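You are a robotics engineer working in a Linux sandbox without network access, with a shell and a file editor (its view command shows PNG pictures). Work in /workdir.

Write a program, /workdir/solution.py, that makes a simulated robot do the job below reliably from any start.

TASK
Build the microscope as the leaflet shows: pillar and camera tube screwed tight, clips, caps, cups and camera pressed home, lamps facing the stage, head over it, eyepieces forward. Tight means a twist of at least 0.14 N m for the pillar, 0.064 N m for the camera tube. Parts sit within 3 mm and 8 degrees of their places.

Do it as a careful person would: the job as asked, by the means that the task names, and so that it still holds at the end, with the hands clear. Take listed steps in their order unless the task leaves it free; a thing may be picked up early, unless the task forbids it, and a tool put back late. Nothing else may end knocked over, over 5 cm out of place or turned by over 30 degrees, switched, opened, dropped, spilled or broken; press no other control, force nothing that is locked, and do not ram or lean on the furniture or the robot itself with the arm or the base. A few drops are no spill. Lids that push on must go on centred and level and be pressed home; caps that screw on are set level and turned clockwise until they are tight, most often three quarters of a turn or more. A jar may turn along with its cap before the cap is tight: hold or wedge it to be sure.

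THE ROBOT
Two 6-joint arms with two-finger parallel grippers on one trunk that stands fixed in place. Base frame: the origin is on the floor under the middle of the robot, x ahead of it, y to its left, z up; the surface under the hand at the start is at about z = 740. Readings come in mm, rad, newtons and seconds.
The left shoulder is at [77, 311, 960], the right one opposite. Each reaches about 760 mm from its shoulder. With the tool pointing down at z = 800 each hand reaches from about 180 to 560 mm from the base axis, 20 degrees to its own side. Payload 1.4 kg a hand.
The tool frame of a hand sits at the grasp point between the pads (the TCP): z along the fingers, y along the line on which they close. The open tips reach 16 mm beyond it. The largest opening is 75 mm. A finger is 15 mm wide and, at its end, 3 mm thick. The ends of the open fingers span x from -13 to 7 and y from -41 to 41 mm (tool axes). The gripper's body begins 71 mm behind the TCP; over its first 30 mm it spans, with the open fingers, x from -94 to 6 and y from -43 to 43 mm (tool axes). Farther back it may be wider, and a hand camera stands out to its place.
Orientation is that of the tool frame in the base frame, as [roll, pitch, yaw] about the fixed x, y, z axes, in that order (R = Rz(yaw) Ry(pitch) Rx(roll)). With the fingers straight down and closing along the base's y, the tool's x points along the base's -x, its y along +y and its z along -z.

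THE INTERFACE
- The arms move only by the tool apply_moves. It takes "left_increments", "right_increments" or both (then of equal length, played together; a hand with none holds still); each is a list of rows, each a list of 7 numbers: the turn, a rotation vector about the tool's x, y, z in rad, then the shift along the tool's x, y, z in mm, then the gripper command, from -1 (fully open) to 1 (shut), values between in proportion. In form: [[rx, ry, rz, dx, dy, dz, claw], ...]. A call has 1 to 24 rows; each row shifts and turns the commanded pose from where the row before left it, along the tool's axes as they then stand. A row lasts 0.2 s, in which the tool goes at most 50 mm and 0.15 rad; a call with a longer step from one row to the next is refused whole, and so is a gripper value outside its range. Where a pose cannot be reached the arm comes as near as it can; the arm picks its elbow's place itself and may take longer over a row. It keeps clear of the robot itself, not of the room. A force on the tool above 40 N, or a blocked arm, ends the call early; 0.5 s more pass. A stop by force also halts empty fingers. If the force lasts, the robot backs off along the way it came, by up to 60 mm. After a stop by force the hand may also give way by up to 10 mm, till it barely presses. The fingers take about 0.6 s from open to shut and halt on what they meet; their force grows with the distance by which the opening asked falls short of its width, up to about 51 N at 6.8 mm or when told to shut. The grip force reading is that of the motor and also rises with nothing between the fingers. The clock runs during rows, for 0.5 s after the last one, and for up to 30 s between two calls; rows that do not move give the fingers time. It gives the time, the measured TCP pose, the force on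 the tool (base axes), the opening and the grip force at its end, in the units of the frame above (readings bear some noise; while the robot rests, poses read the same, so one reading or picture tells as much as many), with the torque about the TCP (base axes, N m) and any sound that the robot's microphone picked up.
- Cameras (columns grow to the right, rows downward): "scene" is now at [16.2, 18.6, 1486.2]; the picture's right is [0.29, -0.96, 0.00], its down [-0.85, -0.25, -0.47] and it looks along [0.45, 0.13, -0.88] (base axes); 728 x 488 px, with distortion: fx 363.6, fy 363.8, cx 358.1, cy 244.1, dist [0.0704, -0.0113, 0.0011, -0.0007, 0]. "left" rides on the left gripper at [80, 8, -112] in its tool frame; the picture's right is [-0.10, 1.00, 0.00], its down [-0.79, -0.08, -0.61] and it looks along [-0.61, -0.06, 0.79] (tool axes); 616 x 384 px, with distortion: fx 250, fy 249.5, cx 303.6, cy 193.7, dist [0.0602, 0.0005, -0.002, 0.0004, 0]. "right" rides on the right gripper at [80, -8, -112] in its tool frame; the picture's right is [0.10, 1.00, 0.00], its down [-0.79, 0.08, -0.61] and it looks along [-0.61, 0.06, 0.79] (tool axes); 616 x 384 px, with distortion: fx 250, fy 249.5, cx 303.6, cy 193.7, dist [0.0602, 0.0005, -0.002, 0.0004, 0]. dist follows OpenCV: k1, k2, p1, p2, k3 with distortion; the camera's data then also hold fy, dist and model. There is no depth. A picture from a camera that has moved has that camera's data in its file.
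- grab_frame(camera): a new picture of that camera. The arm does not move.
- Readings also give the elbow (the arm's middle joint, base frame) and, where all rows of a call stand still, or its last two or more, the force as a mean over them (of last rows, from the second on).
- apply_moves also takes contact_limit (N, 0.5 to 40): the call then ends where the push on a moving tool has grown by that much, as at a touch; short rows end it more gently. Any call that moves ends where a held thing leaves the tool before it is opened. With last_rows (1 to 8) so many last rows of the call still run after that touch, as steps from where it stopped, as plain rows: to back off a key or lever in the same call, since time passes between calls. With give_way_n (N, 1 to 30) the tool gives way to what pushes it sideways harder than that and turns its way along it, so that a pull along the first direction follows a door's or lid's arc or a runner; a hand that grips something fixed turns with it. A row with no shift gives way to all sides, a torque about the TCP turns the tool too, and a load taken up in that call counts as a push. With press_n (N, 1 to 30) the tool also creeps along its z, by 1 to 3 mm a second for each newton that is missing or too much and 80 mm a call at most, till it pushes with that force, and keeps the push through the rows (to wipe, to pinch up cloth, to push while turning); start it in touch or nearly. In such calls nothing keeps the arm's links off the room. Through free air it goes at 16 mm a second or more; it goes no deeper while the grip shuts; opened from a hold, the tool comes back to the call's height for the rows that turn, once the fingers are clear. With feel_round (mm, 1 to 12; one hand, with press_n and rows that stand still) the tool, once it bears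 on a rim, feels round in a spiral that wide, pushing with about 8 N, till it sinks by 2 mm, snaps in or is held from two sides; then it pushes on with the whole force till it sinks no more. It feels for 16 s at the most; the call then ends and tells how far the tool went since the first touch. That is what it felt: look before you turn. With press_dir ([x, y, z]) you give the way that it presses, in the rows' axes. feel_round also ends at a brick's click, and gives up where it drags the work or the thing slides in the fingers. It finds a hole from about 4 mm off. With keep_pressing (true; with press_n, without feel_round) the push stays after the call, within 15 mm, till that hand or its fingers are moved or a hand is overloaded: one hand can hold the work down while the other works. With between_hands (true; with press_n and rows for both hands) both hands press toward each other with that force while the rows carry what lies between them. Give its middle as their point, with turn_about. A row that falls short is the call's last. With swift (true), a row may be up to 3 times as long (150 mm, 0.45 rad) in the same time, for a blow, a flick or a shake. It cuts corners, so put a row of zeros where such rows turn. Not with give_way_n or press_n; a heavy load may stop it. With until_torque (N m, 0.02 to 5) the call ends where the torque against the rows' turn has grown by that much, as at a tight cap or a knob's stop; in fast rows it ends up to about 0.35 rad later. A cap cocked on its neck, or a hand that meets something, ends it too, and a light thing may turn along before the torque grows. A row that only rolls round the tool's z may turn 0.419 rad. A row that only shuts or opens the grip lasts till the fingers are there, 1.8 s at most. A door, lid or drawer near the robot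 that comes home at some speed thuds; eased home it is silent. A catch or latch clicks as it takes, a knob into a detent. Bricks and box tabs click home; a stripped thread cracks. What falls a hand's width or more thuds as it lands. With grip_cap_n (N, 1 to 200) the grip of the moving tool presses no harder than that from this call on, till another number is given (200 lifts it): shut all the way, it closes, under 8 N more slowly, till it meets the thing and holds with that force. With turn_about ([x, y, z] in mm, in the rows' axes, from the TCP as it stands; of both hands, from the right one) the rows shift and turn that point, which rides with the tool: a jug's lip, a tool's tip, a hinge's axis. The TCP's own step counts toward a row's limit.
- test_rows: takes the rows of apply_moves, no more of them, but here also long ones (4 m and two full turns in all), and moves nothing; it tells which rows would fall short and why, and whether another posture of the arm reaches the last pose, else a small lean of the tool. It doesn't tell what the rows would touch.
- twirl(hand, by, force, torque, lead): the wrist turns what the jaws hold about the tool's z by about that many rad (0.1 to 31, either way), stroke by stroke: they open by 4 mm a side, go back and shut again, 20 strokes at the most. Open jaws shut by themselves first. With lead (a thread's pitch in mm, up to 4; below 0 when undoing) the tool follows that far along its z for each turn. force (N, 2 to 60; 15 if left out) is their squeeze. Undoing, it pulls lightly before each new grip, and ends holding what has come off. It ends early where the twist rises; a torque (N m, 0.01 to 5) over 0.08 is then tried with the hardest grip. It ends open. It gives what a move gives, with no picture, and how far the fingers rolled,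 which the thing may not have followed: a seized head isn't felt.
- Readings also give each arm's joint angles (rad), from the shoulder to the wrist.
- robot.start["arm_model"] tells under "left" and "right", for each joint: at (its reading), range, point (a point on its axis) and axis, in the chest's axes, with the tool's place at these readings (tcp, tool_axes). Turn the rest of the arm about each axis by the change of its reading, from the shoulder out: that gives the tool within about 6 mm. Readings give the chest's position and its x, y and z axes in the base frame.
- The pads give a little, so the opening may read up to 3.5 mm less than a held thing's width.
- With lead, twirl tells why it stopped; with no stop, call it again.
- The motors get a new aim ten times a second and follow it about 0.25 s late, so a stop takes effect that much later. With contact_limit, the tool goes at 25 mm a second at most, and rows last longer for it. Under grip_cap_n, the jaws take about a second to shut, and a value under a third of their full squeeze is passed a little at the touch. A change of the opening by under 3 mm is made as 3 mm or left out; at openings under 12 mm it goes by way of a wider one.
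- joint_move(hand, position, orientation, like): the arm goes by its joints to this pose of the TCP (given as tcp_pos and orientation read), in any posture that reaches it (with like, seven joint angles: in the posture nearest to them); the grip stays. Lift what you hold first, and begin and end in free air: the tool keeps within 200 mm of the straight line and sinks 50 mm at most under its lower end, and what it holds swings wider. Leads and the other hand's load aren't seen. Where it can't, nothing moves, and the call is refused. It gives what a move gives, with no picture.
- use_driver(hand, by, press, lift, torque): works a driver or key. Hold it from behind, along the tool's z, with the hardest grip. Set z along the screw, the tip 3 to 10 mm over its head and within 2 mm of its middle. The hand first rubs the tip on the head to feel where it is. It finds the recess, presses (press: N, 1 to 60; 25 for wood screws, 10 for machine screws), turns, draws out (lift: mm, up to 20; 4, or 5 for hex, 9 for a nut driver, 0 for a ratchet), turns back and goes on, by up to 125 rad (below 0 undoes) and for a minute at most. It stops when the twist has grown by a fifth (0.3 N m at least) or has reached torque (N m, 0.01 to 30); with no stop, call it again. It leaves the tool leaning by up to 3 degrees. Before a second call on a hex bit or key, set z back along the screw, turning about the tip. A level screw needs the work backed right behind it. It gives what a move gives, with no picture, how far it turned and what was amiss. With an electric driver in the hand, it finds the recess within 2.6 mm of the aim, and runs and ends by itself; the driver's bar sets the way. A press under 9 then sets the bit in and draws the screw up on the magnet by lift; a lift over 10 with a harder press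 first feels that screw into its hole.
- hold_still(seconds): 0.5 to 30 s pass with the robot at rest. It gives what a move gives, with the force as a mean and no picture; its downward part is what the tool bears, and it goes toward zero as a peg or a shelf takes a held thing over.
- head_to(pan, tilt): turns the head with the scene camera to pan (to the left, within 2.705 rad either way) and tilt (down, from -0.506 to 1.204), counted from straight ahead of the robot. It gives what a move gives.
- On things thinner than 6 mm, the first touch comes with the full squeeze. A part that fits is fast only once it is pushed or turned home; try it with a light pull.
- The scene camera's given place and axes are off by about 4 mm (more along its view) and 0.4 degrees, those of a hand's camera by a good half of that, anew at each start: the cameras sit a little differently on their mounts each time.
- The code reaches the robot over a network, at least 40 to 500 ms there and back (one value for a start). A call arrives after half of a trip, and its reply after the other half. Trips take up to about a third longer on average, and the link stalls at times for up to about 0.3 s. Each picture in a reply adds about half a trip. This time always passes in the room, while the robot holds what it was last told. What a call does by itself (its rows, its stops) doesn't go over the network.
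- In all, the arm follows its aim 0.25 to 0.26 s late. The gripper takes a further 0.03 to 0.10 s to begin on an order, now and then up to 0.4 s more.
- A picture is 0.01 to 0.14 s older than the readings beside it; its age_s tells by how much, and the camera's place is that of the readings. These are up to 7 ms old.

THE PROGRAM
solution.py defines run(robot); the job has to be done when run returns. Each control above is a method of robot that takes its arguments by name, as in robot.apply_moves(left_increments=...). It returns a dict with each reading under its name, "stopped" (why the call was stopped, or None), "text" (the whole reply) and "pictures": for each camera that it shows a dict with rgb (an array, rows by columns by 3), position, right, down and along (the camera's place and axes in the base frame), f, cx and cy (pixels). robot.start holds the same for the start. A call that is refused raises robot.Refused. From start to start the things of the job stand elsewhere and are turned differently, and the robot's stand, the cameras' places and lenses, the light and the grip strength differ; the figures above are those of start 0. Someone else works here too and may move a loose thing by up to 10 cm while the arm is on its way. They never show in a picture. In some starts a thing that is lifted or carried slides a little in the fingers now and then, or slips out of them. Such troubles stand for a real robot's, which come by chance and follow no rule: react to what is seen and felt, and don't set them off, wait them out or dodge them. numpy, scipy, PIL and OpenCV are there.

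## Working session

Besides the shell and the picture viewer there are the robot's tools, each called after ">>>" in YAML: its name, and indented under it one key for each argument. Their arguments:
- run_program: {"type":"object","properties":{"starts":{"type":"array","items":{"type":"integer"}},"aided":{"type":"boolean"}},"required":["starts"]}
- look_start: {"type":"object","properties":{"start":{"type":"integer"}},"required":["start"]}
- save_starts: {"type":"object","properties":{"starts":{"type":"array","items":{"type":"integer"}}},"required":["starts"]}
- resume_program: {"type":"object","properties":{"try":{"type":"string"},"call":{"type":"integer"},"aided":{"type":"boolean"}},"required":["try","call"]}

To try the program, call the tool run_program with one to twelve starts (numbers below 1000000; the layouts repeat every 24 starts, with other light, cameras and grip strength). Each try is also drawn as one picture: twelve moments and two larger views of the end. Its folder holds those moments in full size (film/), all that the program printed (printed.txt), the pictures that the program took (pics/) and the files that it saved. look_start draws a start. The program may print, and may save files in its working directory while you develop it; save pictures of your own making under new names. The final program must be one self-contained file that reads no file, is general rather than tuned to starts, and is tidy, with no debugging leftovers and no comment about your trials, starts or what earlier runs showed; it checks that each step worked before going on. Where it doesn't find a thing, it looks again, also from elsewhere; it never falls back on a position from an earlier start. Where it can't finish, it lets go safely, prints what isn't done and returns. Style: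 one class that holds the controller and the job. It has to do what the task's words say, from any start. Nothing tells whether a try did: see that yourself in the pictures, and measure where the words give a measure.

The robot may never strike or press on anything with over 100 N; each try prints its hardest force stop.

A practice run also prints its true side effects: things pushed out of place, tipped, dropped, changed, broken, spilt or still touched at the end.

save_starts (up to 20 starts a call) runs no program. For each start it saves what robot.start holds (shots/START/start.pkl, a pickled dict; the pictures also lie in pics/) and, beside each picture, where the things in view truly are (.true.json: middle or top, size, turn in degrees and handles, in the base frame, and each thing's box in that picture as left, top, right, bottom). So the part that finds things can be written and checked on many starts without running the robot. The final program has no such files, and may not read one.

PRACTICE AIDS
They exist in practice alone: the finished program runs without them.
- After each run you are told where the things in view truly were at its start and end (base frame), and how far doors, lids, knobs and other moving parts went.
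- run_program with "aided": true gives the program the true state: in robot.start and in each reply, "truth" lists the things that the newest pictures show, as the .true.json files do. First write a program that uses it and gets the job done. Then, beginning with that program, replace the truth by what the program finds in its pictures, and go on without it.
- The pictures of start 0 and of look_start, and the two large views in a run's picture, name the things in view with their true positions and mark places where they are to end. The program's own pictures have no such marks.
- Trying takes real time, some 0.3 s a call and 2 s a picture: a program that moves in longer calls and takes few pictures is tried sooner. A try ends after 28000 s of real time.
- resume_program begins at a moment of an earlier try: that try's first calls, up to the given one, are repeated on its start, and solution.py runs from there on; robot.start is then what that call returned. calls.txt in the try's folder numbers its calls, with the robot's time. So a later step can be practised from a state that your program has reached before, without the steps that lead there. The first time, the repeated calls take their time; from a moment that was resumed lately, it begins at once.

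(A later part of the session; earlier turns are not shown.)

```bash
cd /workdir; cat dev/harness.py dev/sol_mech.py dev/lib.py dev/show.py dev/t36.py
```

```text
import sys,os,glob,json,pickle,time,importlib.util,traceback
os.environ['OMP_NUM_THREADS']=os.environ['OPENBLAS_NUM_THREADS']='1'
import numpy as np, cv2
cv2.setNumThreads(1)
def load():
    src=''.join(open(f).read() for f in sorted(glob.glob('/workdir/src/[a-z]_*.py')))
    open('prog.py','w').write(src); spec=importlib.util.spec_from_file_location('prog',os.path.abspath('prog.py')); m=importlib.util.module_from_spec(spec); sys.modules['prog']=m; spec.loader.exec_module(m); return m
sys.path.insert(0,'/workdir/dev'); P=load(); np.set_printoptions(precision=1,suppress=True,linewidth=220)
class Tap:
    def __init__(s,robot): s.r=robot; s.n=0; s.start=robot.start; s.Refused=robot.Refused; s.sounds=[]; s.truth=None
    def __getattr__(s,k):
        f=getattr(s.r,k)
        def g(**kw):
            s.n+=1; r=f(**kw)
            for l in r['text'].split('\n'):
                if any(w in l.lower() for w in('sound','click','thud','crack','hear')): s.sounds.append(l); LOG.write('   SOUND %d %s %s\n'%(s.n,l,r.get('heard')))
            if r.get('truth'): s.truth=r['truth']
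            if r.get('stopped'): LOG.write('   STOP %d %s\n'%(s.n,r['stopped']))
            return r
        return g
LOG=open('log.txt','w',buffering=1); JL=open('joints.txt','w',buffering=1); os.makedirs('seen',exist_ok=True)
def fmt(w):
    if isinstance(w,np.ndarray) and w.shape==(6,): return '[%.1f %.1f %.1f|%.1f %.1f %.1f]'%(*w[:3],*np.degrees(w[3:]))
    if isinstance(w,(float,np.floating)): return '%.2f'%w
    if isinstance(w,(list,tuple)): return '('+' '.join(map(fmt,w))+')'
    return str(w)
SH={id(v):k for k,v in P.SHAPES.items()}
def dump(obj,f):
    p=pickle.Pickler(open(f,'wb')); p.persistent_id=lambda o:SH.get(id(o)) if isinstance(o,P.Shape) else None; p.dump(obj)
def undump(f):
    u=pickle.Unpickler(open(f,'rb')); u.persistent_load=lambda k:P.SHAPES[k]; return u.load()
class Dev(P.Builder):
    def note(s,*w): LOG.write('%d '%s.robot.n+' '.join(map(fmt,w))+s.err+'\n'); s.err=''
    err=''; stale=False
    def review(s,hand,*parts,wide=True):
        r=s.look(hand,*parts)
        if parts: s.note('review',r[parts[0]])
        if s.stale: s.stale=False; raise P.Trouble('something has moved')
    def spy(s,hand):
        s.robot.grab_frame(camera=hand); return [(x['name'][-6:],x['centre'][2],x['yaw']) for x in s.robot.truth if x['name'] in('pillar','camera tube','microscope head','focus arm') and x['centre'][2]>840]
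    def lose(s,part): raise SystemError('lost '+part.kind)
    def look(s,name,*a,**k):
        s.robot.truth=None; r=super().look(name,*a,**k)
        if s.robot.truth: s.moved()
        if a and s.robot.truth: s.against(a[-1],name)
        dump((name,s.picture.rgb,s.picture.lens,s.picture.distortion,s.picture.read,s.belief),'seen/%d.pkl'%s.robot.n); return r
    def moved(s):
        import lib; B=s.belief; T=s.robot.truth; T=T['things'] if isinstance(T,dict) else T; mid=lambda t:P.apply(B.pose(t),t.shape.middle)
        for x in T:
            k=lib.NAMES.get(x['name']); ts=[t for t in B.things if t.kind==k]
            if k is None or any(np.linalg.norm(mid(t)-x['centre'])<16 for t in ts): continue
            ts=[t for t in ts if t.holder is None and np.linalg.norm(mid(t)-x['centre'])<125]; p=lib.true_things(0,[x])[0][1]
            if ts: B.pin(ts[0],p,P.doubt(3,3)); s.note('MOVED',k); s.stale=True
            elif k=='cup' and sum(t.kind==k for t in B.things)<2: B.add(k,p,P.doubt((3,3,0.5),1)); s.note('NEW',k)
    def against(s,t,name):
        import lib; B=s.belief; T=s.robot.truth; T=T['things'] if isinstance(T,dict) else T
        def err(t):
            m=P.apply(B.pose(t),t.shape.middle); c=[x for x in T if lib.NAMES.get(x['name'])==t.kind]
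            if not c: return None
            x=min(c,key=lambda x:np.linalg.norm(m-x['centre'])); return m-x['centre'],x
        e,b=err(t),err(t.seat.parent if t.seat else B.things[0])
        if e: s.err=' ~%s tilt %.0f/%s yaw %s z %s'%((e[0]-(b[0] if b else 0)).round(1),P.angle(B.pose(t)[:3,2],P.Z)/P.DEG,e[1]['tilt'],e[1]['yaw'],e[1]['centre'][2])
    def play(s,hand,aims,**k):
        try: super().play(hand,aims,**k)
        finally:
            r=s.belief.read[hand]; JL.write('%d %s lag %s fr %s tcp %s w %.1f\n'%(s.robot.n,hand[0],((P.backward(hand,s.aim[hand])-r-s.lead(hand,r))*1e3).round(),(s.friction(hand,r)*1e3).round(),s.belief.pose(hand)[:3,3],s.belief.width[hand]))
    def save(s,tag):
        dump((s.robot.n,{k:v for k,v in s.__dict__.items() if k not in('robot','picture','reply')}),'state_%d.pkl'%s.robot.n); s.note('== SAVED',tag,'cpu %.0f'%time.process_time())
    def restore(s,f):
        s.robot.n,d=undump(f); s.__dict__.update(d); s.drift={h:20 for h in P.SIDE}; s.take(s.robot.start)
    def from_truth(s):
        import lib
        S=int(os.getcwd().split('start')[-1].split('_')[0])%24; B=s.belief
        for h in P.SIDE: s.follow(h,[P.PARK])
        pic=P.Picture(s.robot.grab_frame(camera='scene')['pictures']['scene']); B.mat=lib.mat_of(pic,pic.read)
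        for k,p,ex in lib.true_things(S):
            B.add(k,p,P.doubt((3,3,0.05),(0.02,0.02,1)) if k=='base' else P.doubt((3,3,0.5),(0.3,0.3,2)) if 'tray' in k else P.doubt((3,3,0.7),(1,1,4)) if ex else P.doubt((4,4,4),(10,10,8)))
        for xy in CUPS.get(S,()): B.add('cup',P.resting('cup',P.Z,np.array(xy,float)),P.doubt((5,5,0.5),(1,1,1)))
        B.add('leaflet',lib.leaflet_of(pic,pic.read,B.mat)[0],P.doubt(1,1)); s.look('scene')
        base=B.things[0].pose[:3,3]; lo,hi=B.mat
        for h in P.SIDE:
            far=hi[1]-170 if h=='left' else lo[1]+170; done=[]
            for t in (base,[lo[0]+120,far,740],[lo[0]+330,far,740],base):
                q=s.vantage(h,np.array(t,float),280,(45,90),done)
                if q is not None: done.append(q); s.look(h)
            s.park(h)
        s.save('survey')
CUPS={1:[(434,-375),(224,-151)],0:[(426,-227)],17:[(357,-320)]}
exec(open('/workdir/dev/harness.py').read())
def run(robot):
    b=Dev(Tap(robot)); cfg={}; exec(open('/workdir/dev/cfg.py').read(),cfg)
    if cfg.get('STATE'): b.restore(glob.glob('/workdir/runs/'+cfg['STATE'])[0])
    else: b.from_truth()
    B=b.belief
    try:
        if 'before' in cfg: cfg['before'](b,P,np)
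        for n in cfg.get('GROUPS',range(13)):
            for i,seat in enumerate(b.steps[n]):
                ps=[t for t in B.things if t.kind==seat.on and (t.seat or t.kind=='base')]
                if not ps or not [t for t in B.things if t.kind==seat.kind and t.seat in (None,seat)]: continue
                seat.parent=ps[i%len(ps)]
                for k in range(3):
                    try: b.fill(seat); break
                    except P.Trouble as e: b.note('TROUBLE',e); b.recover()
                b.save(seat.kind)
        if 'after' in cfg: cfg['after'](b,P,np)
    except Exception: LOG.write(traceback.format_exc())
import glob,pickle,json,sys,time
_src=''.join(open(f).read() for f in sorted(glob.glob('/workdir/src/[a-z]_*.py')))
open('/workdir/tmp/_all.py','w').write(_src)
exec(compile(_src,'/workdir/tmp/_all.py','exec'))
np.set_printoptions(precision=2,suppress=True,linewidth=200)
from mont import mont
def overlay(pic,camera,scene,idx=None,zoom=3,box=None,flip=True,size=None,alledges=False):
    pts=[]
    for i in (range(len(scene)) if idx is None else idx):
        if alledges:
            sh,po=scene[i]; seen=inverse(camera)@po; p,_,ex=sh.outline(inverse(seen)[:3,3]); p=apply(seen,p[ex]); p=p[p[:,2]>15]
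            if len(p):
                far=np.linalg.norm(p,axis=1); p=p[cast(scene,camera,p/far[:,None])[0]>far-1.2]; pts+=[(u,(0,255,255)) for u in pic.project(p)]
            continue
        e=Edges(pic,camera,scene,i)
        if e.count:
            e.measure(3)
            t,w=e.match(np.zeros(e.count),0.9)
            pts+=[(u,(0,255,0) if k>0.5*w0 else (0,0,255)) for u,k,w0 in zip(e.pixels,w,e.weight)]
    if box=='auto':
        P=np.array([u for u,_ in pts]) if pts else np.array([[0,0],[615,383.]]); c=(P.min(0)+P.max(0))/2; r=(P.max(0)-P.min(0)).max()/2+12
        box=(c[0]-r,c[1]-r,c[0]+r,c[1]+r); zoom=(size or 400)/(2*r)
    if box is None: box=(0,0,pic.width,pic.height)
    W,H=int(round((box[2]-box[0])*zoom)),int(round((box[3]-box[1])*zoom))
    M=np.array([[-zoom,0,zoom*box[2]],[0,-zoom,zoom*box[3]]],float) if flip else np.array([[zoom,0,-zoom*box[0]],[0,zoom,-zoom*box[1]]],float)
    im=cv2.warpAffine(pic.rgb[...,::-1],M,(W,H),flags=cv2.INTER_CUBIC); im=(255*(im/255.)**0.75).astype(np.uint8)
    for u,c in pts:
        v=M[:,:2]@u+M[:,2]; cv2.circle(im,(int(v[0]*16),int(v[1]*16)),18,c,-1,cv2.LINE_AA,4)
    return im
def truth_pose(t,shape):
    R=rot([0,0,t['yaw']*DEG]); return frame(np.array(t['centre'])-R@shape.middle,R)
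def alltruth(s):
    seen={}
    for c in ['scene','left','right']:
        for t in json.load(open(f'/workdir/shots/{s}/pics/000_{c}.true.json'))['things']: seen[(t['name'],tuple(t['centre']))]=t
    return list(seen.values())

NAMES={'microscope base':'base','blue filter':'filter','stage plate':'plate','spot lamp':'lamp','spacer sleeve':'sleeve','focus arm':'arm','microscope head':'head','eyepiece':'eyepiece','stage clip':'clip','pillar':'pillar','pillar cap':'cap','camera tube':'tube','microscope camera':'camera','eye cup':'cup'}
def true_things(s,T=None):
    "kind, pose, exact"
    out=[]
    for t in T or alltruth(s%24):
        k=NAMES.get(t['name'])
        if k is None: continue
        R=spin(2,t['yaw']*DEG); exact=t['tilt'] in (0,90)
        if t['tilt']>45:
            R=R@{'clip':spin(2,math.pi/2)@spin(1,-math.pi/2),'lamp':spin(2,math.pi/2)@spin(1,math.pi/2),'head':spin(0,t['tilt']*DEG) if t['tilt']<80 else spin(1,math.pi/2)}.get(k,spin(1,math.pi/2))
        out.append((k,frame(np.array(t['centre'])-R@SHAPES[k].middle,R),exact))
        if k in('plate','pillar') and T is None: out.append(('wide tray' if k=='plate' else 'small tray',frame([*t['centre'][:2],740],spin(2,t['yaw']*DEG)),True))
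    return out
def feed(B,r):
    for h in SIDE: B.take_reading(h,joint_angles(r,h),r[h+'_width'])
def surveys(): return {int(f.split('start')[1]):f for f in sorted(glob.glob('/workdir/runs/01[012]_start*'))}

def mat_of(pic,C):
    c=pic.smooth; green=(c[...,1]>1.2*c[...,0])&(c[...,1]>1.06*c[...,2]); n,lab,stt,_=cv2.connectedComponentsWithStats(green.astype(np.uint8)); k=1+stt[1:,4].argmax()
    px=np.argwhere(lab==k)[:,::-1]; R=pic.rays(px)@C[:3,:3].T; W=C[:3,3]+R*((740-C[2,3])/R[:,2:]); return np.percentile(W[:,:2],[0.2,99.8],axis=0)
def true_belief(s):
    B=Belief(); pic=Picture([e for e in pickle.load(open(surveys()[s]+'/log.pkl','rb')) if 'pic' in e][0]['pic']); m=mat_of(pic,pic.read)
    for h in SIDE: B.take_reading(h,PARK.copy(),75)
    for k,p,ex in true_things(s): B.add(k,p,doubt(1,1))
    b=[t for t in B.things if t.kind=='base'][0]
    back=min((745,795,845,893,942,991,1040),key=lambda v:abs(v-m[1,0])); left=min((438,488,538,588,638,688),key=lambda v:abs(v-m[1,1]))
    B.mat=np.array([[back-700,left-978],[back,left]],float); B.add('leaflet',leaflet_of(pic,pic.read,B.mat)[0],doubt(1,1))
    return B
def leaflet_of(pic,C,mat):
    c=pic.smooth; green=((c[...,1]>1.2*c[...,0])&(c[...,1]>1.06*c[...,2])).astype(np.float32); white=(c.min(2)>1.0*np.median(c[green>0][:,1])).astype(np.float32)*(1-green)
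    L=rot(38*DEG*Y); ys=np.linspace(-210,210,22); zs=np.linspace(10,120,6)
    def rim(d): return np.array([(0,y,d) for y in ys]+[(0,w*(218-d),z) for z in zs for w in(1,-1)])@L.T
    g=np.mgrid[mat[1,0]-290:mat[1,0]-160:4,mat[:,1].mean()-200:mat[:,1].mean()+200:6,-9:9.1:1.5].reshape(3,-1).T
    P=inverse(C)@frames(np.c_[g[:,:2],np.full(len(g),TABLE)],spin(2,g[:,2]*DEG))
    sc=sum((pic.sample(pic.project(spread(P,rim(d))),white)+pic.sample(pic.project(spread(P,rim(-d))),green)).mean(1) for d in (4,9))
    return C@P[sc.argmax()],sc.max()/4
"show.py RUN call[:kind] ... -> tmp/m.png (crops round the kind, or whole)"
import sys,os,glob,pickle,importlib.util
from lib import *
import lib; sys.modules['prog']=lib
def undump(f):
    u=pickle.Unpickler(open(f,'rb')); u.persistent_load=lambda k:SHAPES[k]; return u.load()
def seen(run,n):
    name,rgb,K,D,read,B=undump(f'{run}/seen/{n}.pkl'); p=Picture(dict(rgb=rgb,f=K[0,0],fy=K[1,1],cx=K[0,2],cy=K[1,2],dist=D,position=read[:3,3],right=read[:3,0],down=read[:3,1],along=read[:3,2])); return name,p,B
def rundir(a): return sorted(glob.glob('/workdir/runs/*'))[-1] if a=='-' else glob.glob('/workdir/runs/*'+a)[-1]
if __name__=='__main__':
    run=rundir(sys.argv[1]); ims=[]; S=int(os.environ.get('S',330))
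    for a in sys.argv[2:]:
        n,_,k=a.partition(':'); name,p,B=seen(run,n); C=B.camera(name,p)[0]; sc=B.scene(); raw=k.endswith('!'); k=k.rstrip('!'); z=1
        if '*' in k: k,z=k.split('*'); z=float(z)
        if k:
            ts=[t for t in B.things if t.kind==k]; c=apply(B.pose(name),np.zeros(3)) if name in SIDE else C[:3,3]; t=min(ts,key=lambda t:np.linalg.norm(B.pose(t)[:3,3]-c))
            m=apply(inverse(C)@B.pose(t),t.shape.middle); u=p.project(m); r=z*(t.shape.radius+14)*p.lens[0,0]/m[2]; box=(u[0]-r,u[1]-r,u[0]+r,u[1]+r)
            im=overlay(p,C,sc,[] if raw else range(len(B.things)),zoom=S/2/r,box=box,flip=name!='scene')
        else: im=overlay(p,C,sc,[] if raw else range(len(B.things)),zoom=1,flip=name!='scene')
        cv2.putText(im,n,(3,14),0,0.5,(0,255,255),1); ims.append(im)
    mont(ims,'/workdir/tmp/m.png',min(len(ims),int(os.environ.get('C',4))))
"finder over the surveys"
from lib import *
cv2.setNumThreads(1)
def entries(s): return [e for e in pickle.load(open(surveys()[s]+'/log.pkl','rb')) if 'pic' in e]
def setup(B,e):
    feed(B,e['r'])
    for h in SIDE: B.way[h]=e['way'][h].copy()
def err(kind,pose,ref):
    sh=SHAPES[kind]; c=[p for k,p in ref if k==kind]
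    if not c: return ''
    p=min(c,key=lambda p:np.linalg.norm(apply(p,sh.middle)-apply(pose,sh.middle)))
    d=np.linalg.norm(apply(p,sh.middle)-apply(pose,sh.middle)); a=angle(p[:3,2],pose[:3,2]) if kind in ROUND or kind=='camera' else np.linalg.norm(rotvec(inverse(p)@pose))
    return d,a/DEG
def go(s,verbose=False):
    t0=time.time(); E=entries(s); B=Belief(); setup(B,E[0]); pic=Picture(E[0]['pic']); B.mat,whole=find_mat(pic,pic.read); ref=pickle.load(open(f'../tmp/fit_{s}.pkl','rb'))
    B.place(B.things[0],find_leaflet(pic,pic.read,B.mat)); views=[View(B,'scene',pic)]; views[0].prepare(B); out=[]; M={}
    def do(t,least=0.6):
        if t.kind in KINDS and not verbose:
            ev=Evidence(B,views,t.kind); k=int(8/ev.cell); im=np.clip(ev.volume[...,k]*127+128,0,255).astype(np.uint8)[::-1,::-1]; z=ev.cell/1.8
            im=cv2.cvtColor(cv2.resize(im,None,fx=z,fy=z),cv2.COLOR_GRAY2BGR)
            for kk,p in ref:
                if kk==t.kind: u=(apply(p,t.shape.middle)-ev.low)/1.8; cv2.circle(im,(int(im.shape[1]-u[1]),int(im.shape[0]-u[0])),int(t.shape.radius/1.8+5),(0,0,255))
            cv2.putText(im,'%d %s'%(s,t.kind),(3,14),0,0.5,(0,255,255)); cv2.imwrite(f'../tmp/ev_{s}_{t.kind}.png',im)
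        TRACE.clear(); t1=time.time(); M[t]=find(B,views,t,least)
        if verbose and (not KINDS or t.kind in KINDS):
            print(t.kind,'%.1fs'%(time.time()-t1))
            for k,fill,sh,cn,fr,me,p in sorted(TRACE,key=lambda r:-r[5])[:verbose]: print('    fill %.2f share %.2f n %.1f free %d merit %.2f'%(fill,sh,cn,fr,me),apply(p,t.shape.middle).round(),p[2,:3].round(1),np.round(err(k,p,ref) or 0,1))
    for t in B.things[1:4]: do(t)
    S=[]
    for e in E[1:-1]:
        setup(B,e); pic=Picture(e['pic']); name=e['cam']
        for f in (0,1): B.observe(name,pic,f)
        S.append('/'.join('-' if x is None else '%d'%(x*10) for x in [B.observe(name,pic,t) for t in B.things[1:4]]))
        views.append(View(B,name,pic))
    if verbose: print(*S)
    p=[p for k,p in ref if k=='base'][0]; G=B.things[1].pose@frame(axes=spin(2,math.pi*(p[:3,0]@B.things[1].pose[:3,0]<0)))@inverse(p); ref[:]=[(k,G@p) for k,p in ref]
    for least in (1.15,0.95,0.75):
        if not any(t.lost for t in B.things): break
        B.mat=find_mat(views[0].picture,B.camera('scene',views[0].picture)[0])[0]
        for v in views: v.prepare(B)
        for t in B.things:
            if t.lost: do(t,least)
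    for t in B.things[1:]:
        e=None if t.lost else err(t.kind,t.pose,ref)
        if t.lost or (e and (e[0]>5 or e[1]>7)) or M[t]<0.95: out.append('%s %s m%.2f'%(t.kind,'LOST' if t.lost else np.round(e or 0,0),M[t]))
    print(s,(B.mat[1]-B.mat[0]).round(),whole,'%.0fs'%(time.time()-t0),' | '.join(out),flush=True)
    if verbose: import resource; print("MB",resource.getrusage(0).ru_maxrss//1024)
    pickle.dump([(t.kind,t.pose) for t in B.things],open(f'../tmp/found_{s}.pkl','wb'))
    ims=[]
    for t in B.things[4:]:
        e=None if t.lost else err(t.kind,t.pose,ref)
        if e and (e[0]>6 or e[1]>20):
            for v in views: v.prepare(B)
            sh=np.array([v.sharpness(apply(t.pose,t.shape.sparse)) for v in views])
            for i in np.argsort(-sh)[:2]:
                B.recall(views[i].arms); C=B.camera(views[i].name,views[i].picture)[0]; u=views[i].picture.project(apply(inverse(C)@t.pose,t.shape.middle)); r=t.shape.radius*sh[i]*1.3+8
                for idx in ([],[B.things.index(t)]):
                    im=overlay(views[i].picture,C,B.scene(),idx,110/r,(u[0]-r,u[1]-r,u[0]+r,u[1]+r)); cv2.putText(im,'%d %s'%(s,t.kind),(3,14),0,0.5,(0,255,255)); ims.append(im)
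    pickle.dump(ims,open(f'../tmp/ims_{s}.pkl','wb'))
if __name__=='__main__':
    for s in sys.argv[1:]: KINDS=s.split(':')[1:]; go(int(s.split(':')[0].strip('v')),s.split(':')[0].count('v'))
```

```bash
cd /workdir; cat src/d_picture.py
```

```text
# ---------------------------------------------------------------- pictures and the edges in them

TABLE = 740.0


class Picture:
    """One picture with its lens, and the camera's pose as the robot reads it."""

    def __init__(self, data):
        self.rgb = np.asarray(data["rgb"])
        self.height, self.width = self.rgb.shape[:2]
        self.lens = np.array([[data["f"], 0, data["cx"]], [0, data["fy"], data["cy"]], [0, 0, 1.0]])
        self.distortion = np.array(data["dist"], float)
        self.read = frame(data["position"], square(np.column_stack([data["right"], data["down"], data["along"]])))

    @property
    @functools.lru_cache(maxsize=4)
    def smooth(self):
        return cv2.GaussianBlur(self.rgb.astype(np.float32), (0, 0), 0.7)

    def project(self, points):
        """Pixels of points given in the camera's frame."""
        depth = np.maximum(points[..., 2], 1e-3)
        x, y = np.clip(points[..., 0] / depth, -2.2, 2.2), np.clip(points[..., 1] / depth, -2.2, 2.2)
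        k1, k2, p1, p2, _ = self.distortion
        r2 = x * x + y * y
        scale = 1 + (k1 + k2 * np.minimum(r2, 3.5)) * np.minimum(r2, 3.5)
        return np.stack([self.lens[0, 0] * (x * scale + 2 * p1 * x * y + p2 * (r2 + 2 * x * x)) + self.lens[0, 2],
                         self.lens[1, 1] * (y * scale + p1 * (r2 + 2 * y * y) + 2 * p2 * x * y) + self.lens[1, 2]], -1)

    def rays(self, pixels):
        """Unit rays through pixels, in the camera's frame."""
        flat = cv2.undistortPointsIter(np.asarray(pixels, float).reshape(-1, 1, 2), self.lens, self.distortion,
                                       None, None, (cv2.TERM_CRITERIA_COUNT, 12, 0)).reshape(-1, 2)
        return unit(np.column_stack([flat, np.ones(len(flat))]))

    def contains(self, pixels, margin=0):
        return ((pixels[..., 0] >= margin) & (pixels[..., 0] <= self.width - 1 - margin)
                & (pixels[..., 1] >= margin) & (pixels[..., 1] <= self.height - 1 - margin))

    def sample(self, pixels, image=None):
        pixels = np.asarray(pixels, np.float32)
        return cv2.remap(self.smooth if image is None else image, pixels[..., 0], pixels[..., 1], cv2.INTER_LINEAR,
                         borderMode=cv2.BORDER_REPLICATE)


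def cast(scene, camera, rays):
    """Depth, material and owner (index into the scene, -1 for the table) along rays of a camera."""
    rays = rays @ camera[:3, :3].T
    depth = np.where(rays[:, 2] < -1e-3, (TABLE - 6 - camera[2, 3]) / np.minimum(rays[:, 2], -1e-3), 1e5)
    material, owner = np.where(depth < 1500, MAT, NOTHING), np.full(len(rays), -1)
    for index, (shape, pose) in enumerate(scene):
        far, kind = shape.cast((camera[:3, 3] - pose[:3, 3]) @ pose[:3, :3], rays @ pose[:3, :3])
        nearer = far < depth
        depth[nearer], material[nearer], owner[nearer] = far[nearer], kind[nearer], index
    return depth, material, owner


class Edges:
    """The visible edges of one thing of a scene, and the picture's contrast across each of them."""

    STEP = 0.5

    def __init__(self, picture, camera, scene, index, most=360):
        shape, pose = scene[index]
        self.picture = picture
        seen = inverse(camera) @ pose
        points, directions, exists = shape.outline(inverse(seen)[:3, 3])
        inside = apply(seen, points)
        pixels = picture.project(inside)
        tangents = picture.project(inside + 0.2 * directions @ seen[:3, :3].T) - pixels
        sight = np.linalg.norm(tangents, axis=1) * inside[:, 2] / (0.2 * picture.lens[0, 0])
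        ids = np.flatnonzero(exists & (inside[:, 2] > 20) & picture.contains(pixels, 3) & (sight > 0.25))
        ids = ids[np.linspace(0, len(ids) - 1, min(len(ids), 3 * most)).astype(int)]
        self.count = 0
        if not len(ids):
            return
        far = np.linalg.norm(inside[ids], axis=1)
        ids = ids[cast(scene, camera, inside[ids] / far[:, None])[0] > far - 1.2]
        if not len(ids):
            return
        normals = unit(tangents[ids])[:, ::-1] * [1, -1]
        far = np.linalg.norm(inside[ids], axis=1)
        beside = np.concatenate([pixels[ids] + way * normals for way in (-1.6, -0.3, 0.3, 1.6)])
        depth, material, owner = (v.reshape(4, -1) for v in cast(scene, camera, picture.rays(beside)))
        sharp = (material[1] != material[2]) | (np.abs(depth[1] - depth[2]) > 6)
        sharp |= (material[0] != material[3]) & (ids >= len(points) - len(shape.ridges))
        thin = (material[0] == material[3]) & (material[1] != material[2])
        before, after = np.where(thin, material[1], material[0]), np.where(thin, material[2], material[3])
        contrast = COLOURS[after] - COLOURS[before]
        hidden = ((owner != index) & (owner >= 0) & ((depth < far - 2) | (material == NOTHING))).any(0)
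        keep = sharp & ~hidden & (owner == index).any(0) & (np.linalg.norm(contrast, axis=1) > 45)
        keep = np.flatnonzero(keep)
        keep = keep[np.linspace(0, len(keep) - 1, min(len(keep), most)).astype(int)]
        self.ids, self.count = ids[keep], len(keep)
        self.points, self.pixels, self.normals = points[self.ids], pixels[self.ids], normals[keep]
        self.shiny = ((before == METAL) | (after == METAL))[keep] & ((before != BLACK) & (after != BLACK))[keep]
        self.weight = np.where(self.shiny, 0.5, 1.0)
        self.contrast, self.before, self.after = contrast[keep], before[keep], after[keep]

    def measure(self, reach):
        """Samples the picture across each edge, so many pixels to both sides."""
        self.reach, contrast, before, after = reach, self.contrast, self.before, self.after
        self.offsets = np.arange(-self.reach, self.reach + 0.01, self.STEP)
        steps = np.arange(-self.reach - 1, self.reach + 1.01, self.STEP)
        line = self.pixels[:, None] + steps[None, :, None] * self.normals[:, None]
        sideways = self.normals[:, None, ::-1] * [0.8, -0.8]
        colours = (self.picture.sample(line + sideways) + self.picture.sample(line - sideways)) / 2
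        change = colours[:, 4:] - colours[:, :-4]
        level = (colours[:, 4:] + colours[:, :-4]).mean(2) / 2
        response = np.einsum("nsc,nc->ns", change, unit(contrast))
        grey = change.sum(2) / math.sqrt(3)
        green = (change @ [-0.75, 0.65, 0.1]) * ((after == MAT).astype(float) - (before == MAT))[:, None]
        on_mat = ((after == MAT) | (before == MAT))[:, None]
        shiny = np.where(on_mat, np.maximum(2.0 * green + 0.45 * np.abs(grey), 0),
                         0.8 * np.where(((before == WHITE) | (after == WHITE))[:, None], response, np.abs(grey)))
        response = np.where(self.shiny[:, None], shiny, response) * self.picture.contains(line[:, 2:-2])
        clearness = np.maximum(response, 0) / (0.25 * level + 25)
        self.strength = np.clip((clearness - 0.1) / 0.45, 0, 1)
        left, middle, right = response[:, :-2], response[:, 1:-1], response[:, 2:]
        peak = (middle > left) & (middle >= right)
        self.peaks = self.offsets[1:-1] + self.STEP * np.clip((right - left) / np.maximum(
            2 * (2 * middle - left - right), 1e-9), -0.5, 0.5)
        self.belief = peak * self.strength[:, 1:-1] * (0.6 + 0.4 * np.minimum(clearness[:, 1:-1] / 2, 1))

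    def score(self, moves):
        """How well the edges fit when each is moved along its normal; one row of moves per guess."""
        columns = np.rint((moves + self.reach) / self.STEP).astype(int)
        found = self.strength[np.arange(self.count), np.clip(columns, 0, len(self.offsets) - 1)]
        return (found * (np.abs(moves) <= self.reach)) @ self.weight / self.weight.sum()

    def match(self, moves, spread):
        """For each edge, where the picture has it and how sure that is, given that it is expected at moves."""
        likely = self.belief * np.exp(-0.5 * ((self.peaks - moves[:, None]) / spread) ** 2)
        total = likely.sum(1)
        return (likely * self.peaks).sum(1) / np.maximum(total, 1e-9), self.weight * total / (total + 0.15)

    def motion(self, camera, pose):
        """Where the edges lie along their normals for these poses, and how that changes with a step of the thing."""
        world = apply(pose, self.points)
        inside = (world - camera[:3, 3]) @ camera[:3, :3]
        pixels = self.picture.project(inside)
        slopes = np.stack([((self.picture.project(inside + 0.05 * axis) - pixels) * self.normals).sum(1) / 0.05
                           for axis in (X, Y, Z)], 1) @ camera[:3, :3].T
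        return ((pixels - self.pixels) * self.normals).sum(1), np.hstack([slopes, cross(world - pose[:3, 3], slopes)])


def search(edges, slopes, prior):
    """The step, drawn from a wide prior, under which the edges fit best."""
    random, root = np.random.default_rng(0), np.linalg.cholesky(prior)
    middle, scatter, best = np.zeros(6), np.eye(6), np.zeros((1, 6))
    for _ in range(8):
        guesses = np.vstack([best, middle + random.standard_normal((700, 6)) @ scatter.T])
        merit = edges.score(guesses @ (slopes @ root).T) - 0.004 * (guesses ** 2).sum(1)
        best = guesses[np.argsort(-merit)[:24]]
        middle, scatter = best[:5].mean(0), np.linalg.cholesky(np.cov(best.T) + 2e-4 * np.eye(6))
    return root @ best[0]


def align(picture, camera, scene, index, prior):
    """Fits a thing's edges, given the covariance of its pose against the camera.

    Gives the step to where it is seen, the information in the picture about that step with its gradient,
    and the share of its edges that were found; None if too little of it is in view."""
    shape, start = scene[index]
    scene, step, stiff = list(scene), np.zeros(6), np.linalg.inv(prior)
    edges = Edges(picture, camera, scene, index)
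    if edges.count < 14:
        return None
    slopes = edges.motion(camera, start)[1]
    doubt = math.sqrt(np.percentile(((slopes @ prior) * slopes).sum(1), 85))
    if doubt > 1.7:
        edges.measure(min(round(3 * doubt) + 2, 45))
        step = search(edges, slopes, prior)
    for spreads in ([(2.5, 1.8, 1.3)] if doubt > 4 else []) + [(1.6, 1.2, 0.9, 0.8)]:
        if step.any():
            scene[index] = shape, nudged(start, step)
            edges = Edges(picture, camera, scene, index)
            if edges.count < 14:
                return step, np.zeros((6, 6)), np.zeros(6), 0.0
        edges.measure(round(3 * spreads[0]))
        for width in spreads:
            moves, slopes = edges.motion(camera, nudged(start, step))
            found, weight = edges.match(moves, width)
            information = slopes.T @ (slopes * weight[:, None]) / width ** 2
            gradient = slopes.T @ (weight * (found - moves)) / width ** 2 + information @ step
            step = np.linalg.solve(stiff + information, gradient)
    return step, information, gradient, weight.sum() / edges.weight.sum()
```

```bash
cd /workdir; grep -n "def run" -A45 dev/survey_run.py | cut -c1-220 | head -70; grep -h SOUND runs/03*/log.txt | sed 's/SOUND [0-9]*//' | sort | uniq -c | sort -rn | head; grep -h "STOP" runs/0[23]*/log.txt | sed 's/STOP [0-9]*//' | cut -c1-150| sort | uniq -c | sort -rn | head
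```

```text
5:def run(robot):
6-    np.set_printoptions(precision=1,suppress=True,linewidth=200)
7-    log=[]; aim={h:tool_pose(robot.start,h) for h in SIDE}; q={h:backward(h,aim[h]) for h in SIDE}; st={}
8-    push={}; sag={h:np.zeros(6) for h in SIDE}; way={h:np.zeros(6) for h in SIDE}
9-    def take(r):
10-        st['r']=r
11-        for h in SIDE: q[h]=backward(h,tool_pose(r,h))
12-        return r
13-    def play(h,Q):
14-        for i in range(0,len(Q),24):
15-            rows=[]
16-            for G in forward(h,Q[i:i+24]):
17-                D=inverse(aim[h])@G; rows.append([*map(float,rotvec(D)),*map(float,D[:3,3]),-1.]); aim[h]=G
18-            r=take(robot.apply_moves(**{h+'_increments':rows}))
19-            if r['stopped'] or 'commanded' in r['text']: print('STOP',r['stopped'],r['text'][:300]); aim[h]=tool_pose(r,h); return False
20-        return True
21-    def glide(h,goal,dead=0.0015,gain=0.6):
22-        q0=q[h].copy(); d=goal-q0; P=forward(h,q0+np.linspace(0,1,21)[:,None]*d)
23-        S=20*max(max(np.linalg.norm(difference(a,b)[:3])/36,np.linalg.norm(difference(a,b)[3:])/0.11) for a,b in zip(P,P[1:]))
24-        n=int(np.ceil(max(S+4,min(2+8*np.sqrt(S),7)))) if S<3 else int(np.ceil(S+5)); t=np.arange(n)+1.
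25-        v=np.minimum(1,np.minimum(t/3,((n+1-t)/5.)**1.6)); f=np.cumsum(v)/v.sum()
26-        w=np.sign(d)*(abs(d)>dead); lag0=backward(h,aim[h])-q0; lag=np.where(w!=0,sag[h]+FR*w,lag0-d)
27-        push[h]=w; play(h,q0+f[:,None]*d+lag0+(lag-lag0)*np.minimum(1,t/2)[:,None])
28-        res=backward(h,aim[h])-q[h]-sag[h]-FR*w; sag[h]+=gain*res*(w!=0); way[h]=np.where(abs(q[h]-q0)>0.002,np.sign(q[h]-q0),way[h])
29-        e=difference(forward(h,q[h]),forward(h,goal)); log.append(dict(tag='move',h=h,q0=q0,goal=goal,q=q[h].copy(),aim=backward(h,aim[h]),w=w,n=n,e=e))
30-        return e
31-    def fine(h,goal,mode):
32-        q0=q[h].copy(); d=goal-q0; a0=backward(h,aim[h]); w=np.sign(d)*(abs(d)>0.0015)
33-        if mode==0: step=d; n=4
34-        elif mode in(1,3): step=(0.9*d+w*FR*1.2*(w!=push[h]))*(w!=0); n=4 if mode==1 else 12
35-        else: step=d; n=14
36-        t=(np.arange(n)+1.)/n; Q=a0+np.minimum(1,t*(3 if mode==2 else 1))[:,None]*step
37-        if mode==2: Q=Q+(np.array([0,1,0,-1]*4)[:n]*(1.15-t)*(t<0.99))[:,None]*FR*2.6*[1,1,-1,1,1,1]
38-        play(h,Q); push[h]=np.where(w!=0,w,push[h]); way[h]=np.where(abs(q[h]-q0)>0.002,np.sign(q[h]-q0),way[h])
39-        e=difference(forward(h,q[h]),forward(h,goal)); log.append(dict(tag='fine',mode=mode,h=h,q0=q0,goal=goal,q=q[h].copy(),aim=backward(h,aim[h]),a0=a0,w=w,n=n,e=e))
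40-        return e
41-    def pic(c,tag):
42-        r=robot.grab_frame(camera=c); log.append(dict(tag=tag,cam=c,pic=r['pictures'][c],way={h:way[h].copy() for h in SIDE},r={k:v for k,v in st['r'].items() if k!='pictures'}))
43-        return Picture(r['pictures'][c])
44-    take(robot.start)
45-    for h in SIDE: glide(h,PARK)
46-    p=pic('scene','scene')
47-    c=p.smooth; green=(c[...,1]>1.2*c[...,0])&(c[...,1]>1.06*c[...,2]); n,lab,stt,_=cv2.connectedComponentsWithStats(green.astype(np.uint8)); k=1+stt[1:,4].argmax()
48-    px=np.argwhere(lab==k)[::5,::-1]; R=p.rays(px)@p.read[:3,:3].T; W=p.read[:3,3]+R*((740-p.read[2,3])/R[:,2:])
49-    lo,hi=np.percentile(W[:,:2],[0.3,99.7],axis=0); pass
50-    S=int(os.getcwd().split('start')[-1])%24
      9     heard: snap snap
      2     heard: thud thud
      1     heard: thud, thud thud, thud
      3     stopped in row 3 (left hand): the arm was blocked; the commanded pose is now the measured one
      3     stopped in row 3 (left hand): the arm was blocked (hand on something outside); the commanded pose is now the measured one
      1     stopped in row 3 (right hand): the force on the tool passed its limit at 41 N (the readings are from after the stop); the commanded pose is now th
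      1     stopped in row 3 (right hand): the arm was blocked; the commanded pose is now the measured one
      1     stopped in row 24 (right hand): the arm was blocked (hand on something outside); the commanded pose is now the measured one
      1     stopped in row 2 (right hand): the force on the tool passed its limit at 40 N (the readings are from after the stop); the commanded pose is now th
      1     stopped in row 11 (right hand): the held thing left the tool; the commanded pose is now the measured one
      1     stopped in row 1 (right hand): the held thing left the tool; the commanded pose is now the measured one
```

```bash
cd /workdir; for d in runs/032_*; do echo $d; grep -E "grasp|held|watch|SOUND|push|TROUBLE|squeeze" $d/log.txt | cut -c1-130 | head -24; done 2>/dev/null | head -80; cat dev/sub.py; cat dev/cfg.py | head -30
```

```text
runs/032_start1
38 grasp cup [0.7 0.2 0.2|0.1 0.0 -0.0] 26.70 32.90
90 grasp cup [-0.6 0.0 -0.4|0.2 0.4 0.2] 29.10 32.90
92 held 0.75 29.10
96 held 0.76 32.20
101 watch ((0.75 0.73) (0.72 0.77)) [ 3.53  1.59 10.99] sd [0.34 0.58 0.32]
114 push 3 [-1.76 -3.05  6.21] [-2.4 -1.5  4. ]
115 push 0 [-1.19 -2.16  5.88] [-2.6 -2.5  1.7]
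124 push 3 [-1.87 -1.42  6.79] [-0.7  0.3  3.3]
125 push 0 [-1.76 -0.14  5.83] [-0.7 -0.9  1.3]
134 push 3 [-0.85 -1.18  6.41] [-0.9 -1.5  4.6]
135 push 0 [-0.21 -0.51  5.53] [-0.6 -0.6  2.3]
139 watch ((0.55 0.70) (0.71 0.76)) [0.22 1.15 6.02] sd [0.29 0.47 0.3 ]
156 push 3 [-1.14  0.19  5.3 ] [-1.7 -3.1  5.7]
157 push 0 [-1.31  0.12  5.4 ] [-0.6 -1.1  2.3]
179 push 3 [-2.4   0.17  5.87] [ 0.3 -0.7  4.6]
180 push 0 [-2.34  0.2   5.92] [-0.8 -1.2  2. ]
200 push 3 [-1.18 -0.64  2.44] [-1.1 -0.9  6.5]
202 watch ((0.63 0.67) (0.83 0.75)) [-0.39  0.35  1.63] sd [0.26 0.46 0.3 ]
205 push 0 [-2.2   0.7   1.57] [-1.5 -1.3  2.5]
208 watch ((0.78 0.66)) [-0.18  0.04  1.44] sd [0.29 0.39 0.43]
   SOUND 222 heard: snap snap
225 watch ((0.66 0.74)) [-0.2  -0.08  0.11] sd [0.3  0.3  0.37]
runs/032_start121
43 grasp cup [-0.2 0.5 -0.2|-0.3 0.5 -0.1] 27.70 32.90
45 held 0.85 27.70
49 held 0.83 27.70
54 watch ((0.75 0.65) (0.83 0.78)) [ 1.35 -0.78 10.21] sd [0.64 1.48 0.86]
62 push 3 [-2.13 -1.38 -0.15] [ 0.8 -0.1  3.9]
64 watch ((0.16 0.64) (0.76 0.67)) [0.88 4.05 0.9 ] sd [0.62 1.24 0.74]
67 push 0 [-2.36 -0.28  1.16] [-1.5 -2.8  1.5]
70 watch ((0.12 0.75)) [0. 0. 0.] sd [0.4 0.4 1.5]
96 watch ((0.35 0.79)) [-0.  0.  0.] sd [0.4 0.4 1.5]
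runs/032_start25
39 grasp cup [-0.2 -0.6 -0.6|-0.1 0.3 0.2] 24.80 32.90
41 held 0.51 24.80
45 held 0.85 32.00
50 watch ((0.63 0.75) (0.84 0.77)) [ 4.61  5.45 10.08] sd [0.51 0.6  0.33]
58 push 3 [1.95 1.27 4.  ] [-0.3 -0.4  5.2]
59 push 0 [2.43 1.66 3.11] [-1.3 -2.1  2.2]
72 push 3 [3.09 2.78 2.99] [-1.3 -0.6  4.2]
74 watch ((0.74 0.72) (0.77 0.70)) [1.99 2.67 3.04] sd [0.36 0.6  0.32]
77 push 6.00 [-1.52  0.26  1.19] [-1.5 -2.7  7.2]
78 push 9.00 [-1.27 -0.51  1.49] [-0.8 -1.2  8.9]
79 push 12.00 [  4.8    7.25 -17.06] [ 0.  -0.2  3.2]
80 push 15.00 [ 15.72  22.05 -41.31] [-0.6 -0.4 10.2]
81 push 18.00 [ 15.81  21.94 -42.54] [-3.  -4.2 26.6]
82 push 21.00 [ 16.33  23.15 -44.65] [-2.1 -3.1 31.2]
83 push 24.00 [ 17.01  24.15 -46.23] [-5.2 -5.5 34.3]
84 push 27.00 [ 18.19  26.05 -46.93] [-5.2 -6.2 37.6]
    self.push(part, seat, np.linspace(before, force, 4)[1:])
  File "/workdir/runs/032_start25/prog.py", line 1759, in push
runs/032_start49
39 grasp cup [0.0 -0.7 -0.7|-0.1 -0.2 -0.2] 26.30 32.90
41 held 0.54 24.10
45 held 0.84 31.70
50 watch ((0.71 0.72) (0.70 0.73)) [ 3.01  0.39 10.08] sd [0.32 0.58 0.32]
61 push 3 [-0.77 -0.99  2.23] [-0.4 -1.3  5.4]
63 watch ((0.66 0.68) (0.80 0.73)) [-0.05  0.06  1.59] sd [0.27 0.47 0.3 ]
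66 push 6.00 [-1.09 -0.62  1.43] [-2.3 -2.   8.8]
67 push 9.00 [-2.74 -0.28  1.86] [-0.5 -1.  10.1]
68 push 12.00 [-1.56 -1.41  1.43] [-1.6 -2.7 13.3]
   SOUND 69 heard: snap snap
69 push 15.00 [-1.17 -2.63  0.09] [ 0.  -0.6 16. ]
70 push 0.00 [-1.9  -2.49  0.01] [-2.4 -2.4  0.6]
73 watch ((0.76 0.65)) [-0.27 -0.06  0.34] sd [0.29 0.37 0.3 ]
88 grasp tube [-0.4 0.6 0.5|-0.2 0.0 -0.1] 29.20 30.00
90 held 0.80 29.20 ~[-2.1 -1.9  0.4] tilt 92/90 yaw -133.0 z 778.0
94 held 0.78 29.20 ~[-1.1 -0.9  0.2] tilt 1/1 yaw -175.0 z 792.0
99 watch ((0.66 0.78) (0.78 0.61)) [ 0.88 -0.68  5.31] sd [0.44 0.31 0.26] ~[-1.9 -1.3 -0.3] tilt 0/2 yaw -175.0 z 787.0
107 watch ((0.64 0.78) (0.78 0.61)) [-1.22  1.82  1.14] sd [0.33 0.28 0.21] ~[-1.5 -1.1  0.5] tilt 0/2 yaw -175.0 z 782.0
113 watch ((0.83 0.54)) [ 0.02 -0.02  0.9 ] sd [0.39 0.28 0.35] ~[-2.9 -1.6  0.3] tilt 0/0 yaw -173.0 z 782.0
124 grasp camera [-0.1 0.8 -0.2|0.1 -0.2 0.4] 37.40 38.00
126 held 0.78 37.40 ~[-1.7 -2.3  0. ] tilt 1/1 yaw 130.0 z 780.0
129 held 0.72 37.40 ~[-0.8 -1.8  0.3] tilt 2/2 yaw -175.0 z 830.0
134 watch ((0.79 0.77) (0.73 0.73)) [ 1.89 -1.75 11.62] sd [0.49 0.33 0.31] ~[-1.2 -1.1  0.3] tilt 2/2 yaw -175.0 z 825.0
140 push 3 [-0.13  0.38  2.58] [-0.5  0.6  6.1]
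runs/032_start73
41 grasp cup [0.5 -0.3 0.5|0.2 0.0 0.2] 28.00 32.90
43 held 0.70 28.00
def sub(f,a,b):
    f='/workdir/'+f; s=open(f).read(); assert s.count(a)==1,(f,a,s.count(a)); open(f,'w').write(s.replace(a,b))
def between(f,a,b,new):
    f='/workdir/'+f; s=open(f).read(); i=s.index(a); j=s.index(b,i) if b else len(s); open(f,'w').write(s[:i]+new+s[j:])
GROUPS=()
def before(b,P,np):
    import os
    S=int(os.getcwd().split('start')[-1].split('_')[0]); B=b.belief; v=S//24
    cups=[t for t in B.things if t.kind=='cup']; eyes=[t for t in B.things if t.kind=='eyepiece']
    seat=b.steps[12][0]; seat.parent=eyes[1]; cup=cups[0]
    if v==0:
        leg=P.plan(B,cup,seat)[1][0]; h=leg.hand
        b.grasp(cup,leg,2)
        e=b.vantage(P.OTHER[h],[B.pose(cup)[:3,3]+7*P.Z],150,(35,80))
        for f in (2,3,4,6,9,15,30):
            w=b.shut(h,f); b.robot.hold_still(seconds=0.7); w2=b.shut(h,f); b.note('SQ',f,w,w2,b.reply[h+'_grasp_force']); b.look(h); b.look(P.OTHER[h])
        b.let_go(h,14); b.look(h); b.park(P.OTHER[h])
    P.SQUEEZE['cup']=[4,8,15,4,6,2.5][v]
    if v in (0,4,5):
        b.press=lambda part,seat:b.push(part,seat,[2,1,0])
    b.bring(cup,seat)
    if not seat.fast: b.stamp(cup,seat)
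    b.save('cup')
    if v in (1,2,3,4):
        tube=[t for t in B.things if t.kind=='tube'][0]; cam=[t for t in B.things if t.kind=='camera'][0]
        base=B.things[0]; s=P.Seat('tube','base',(45,-60,P.DECK),1,1,3,0.5,drop=1.5); s.parent=base
        b.park('left'); b.park('right'); b.bring(tube,s); tube.pose=tube.pose.copy(); B.loosen(tube,P.doubt((2,2,0.2),0.5)); b.look('right',tube); b.look('left',tube)
        s=b.steps[10][0]; s.parent=tube
        if v in (3,4): del b.__dict__['press' if 'press' in b.__dict__ else 'heard']; b.heard=[]
        if v==3: b.press=lambda part,seat:b.push(part,seat,[2,1,0])
        b.bring(cam,s)
        if not s.fast: b.stamp(cam,s)
        b.save('camera')
```

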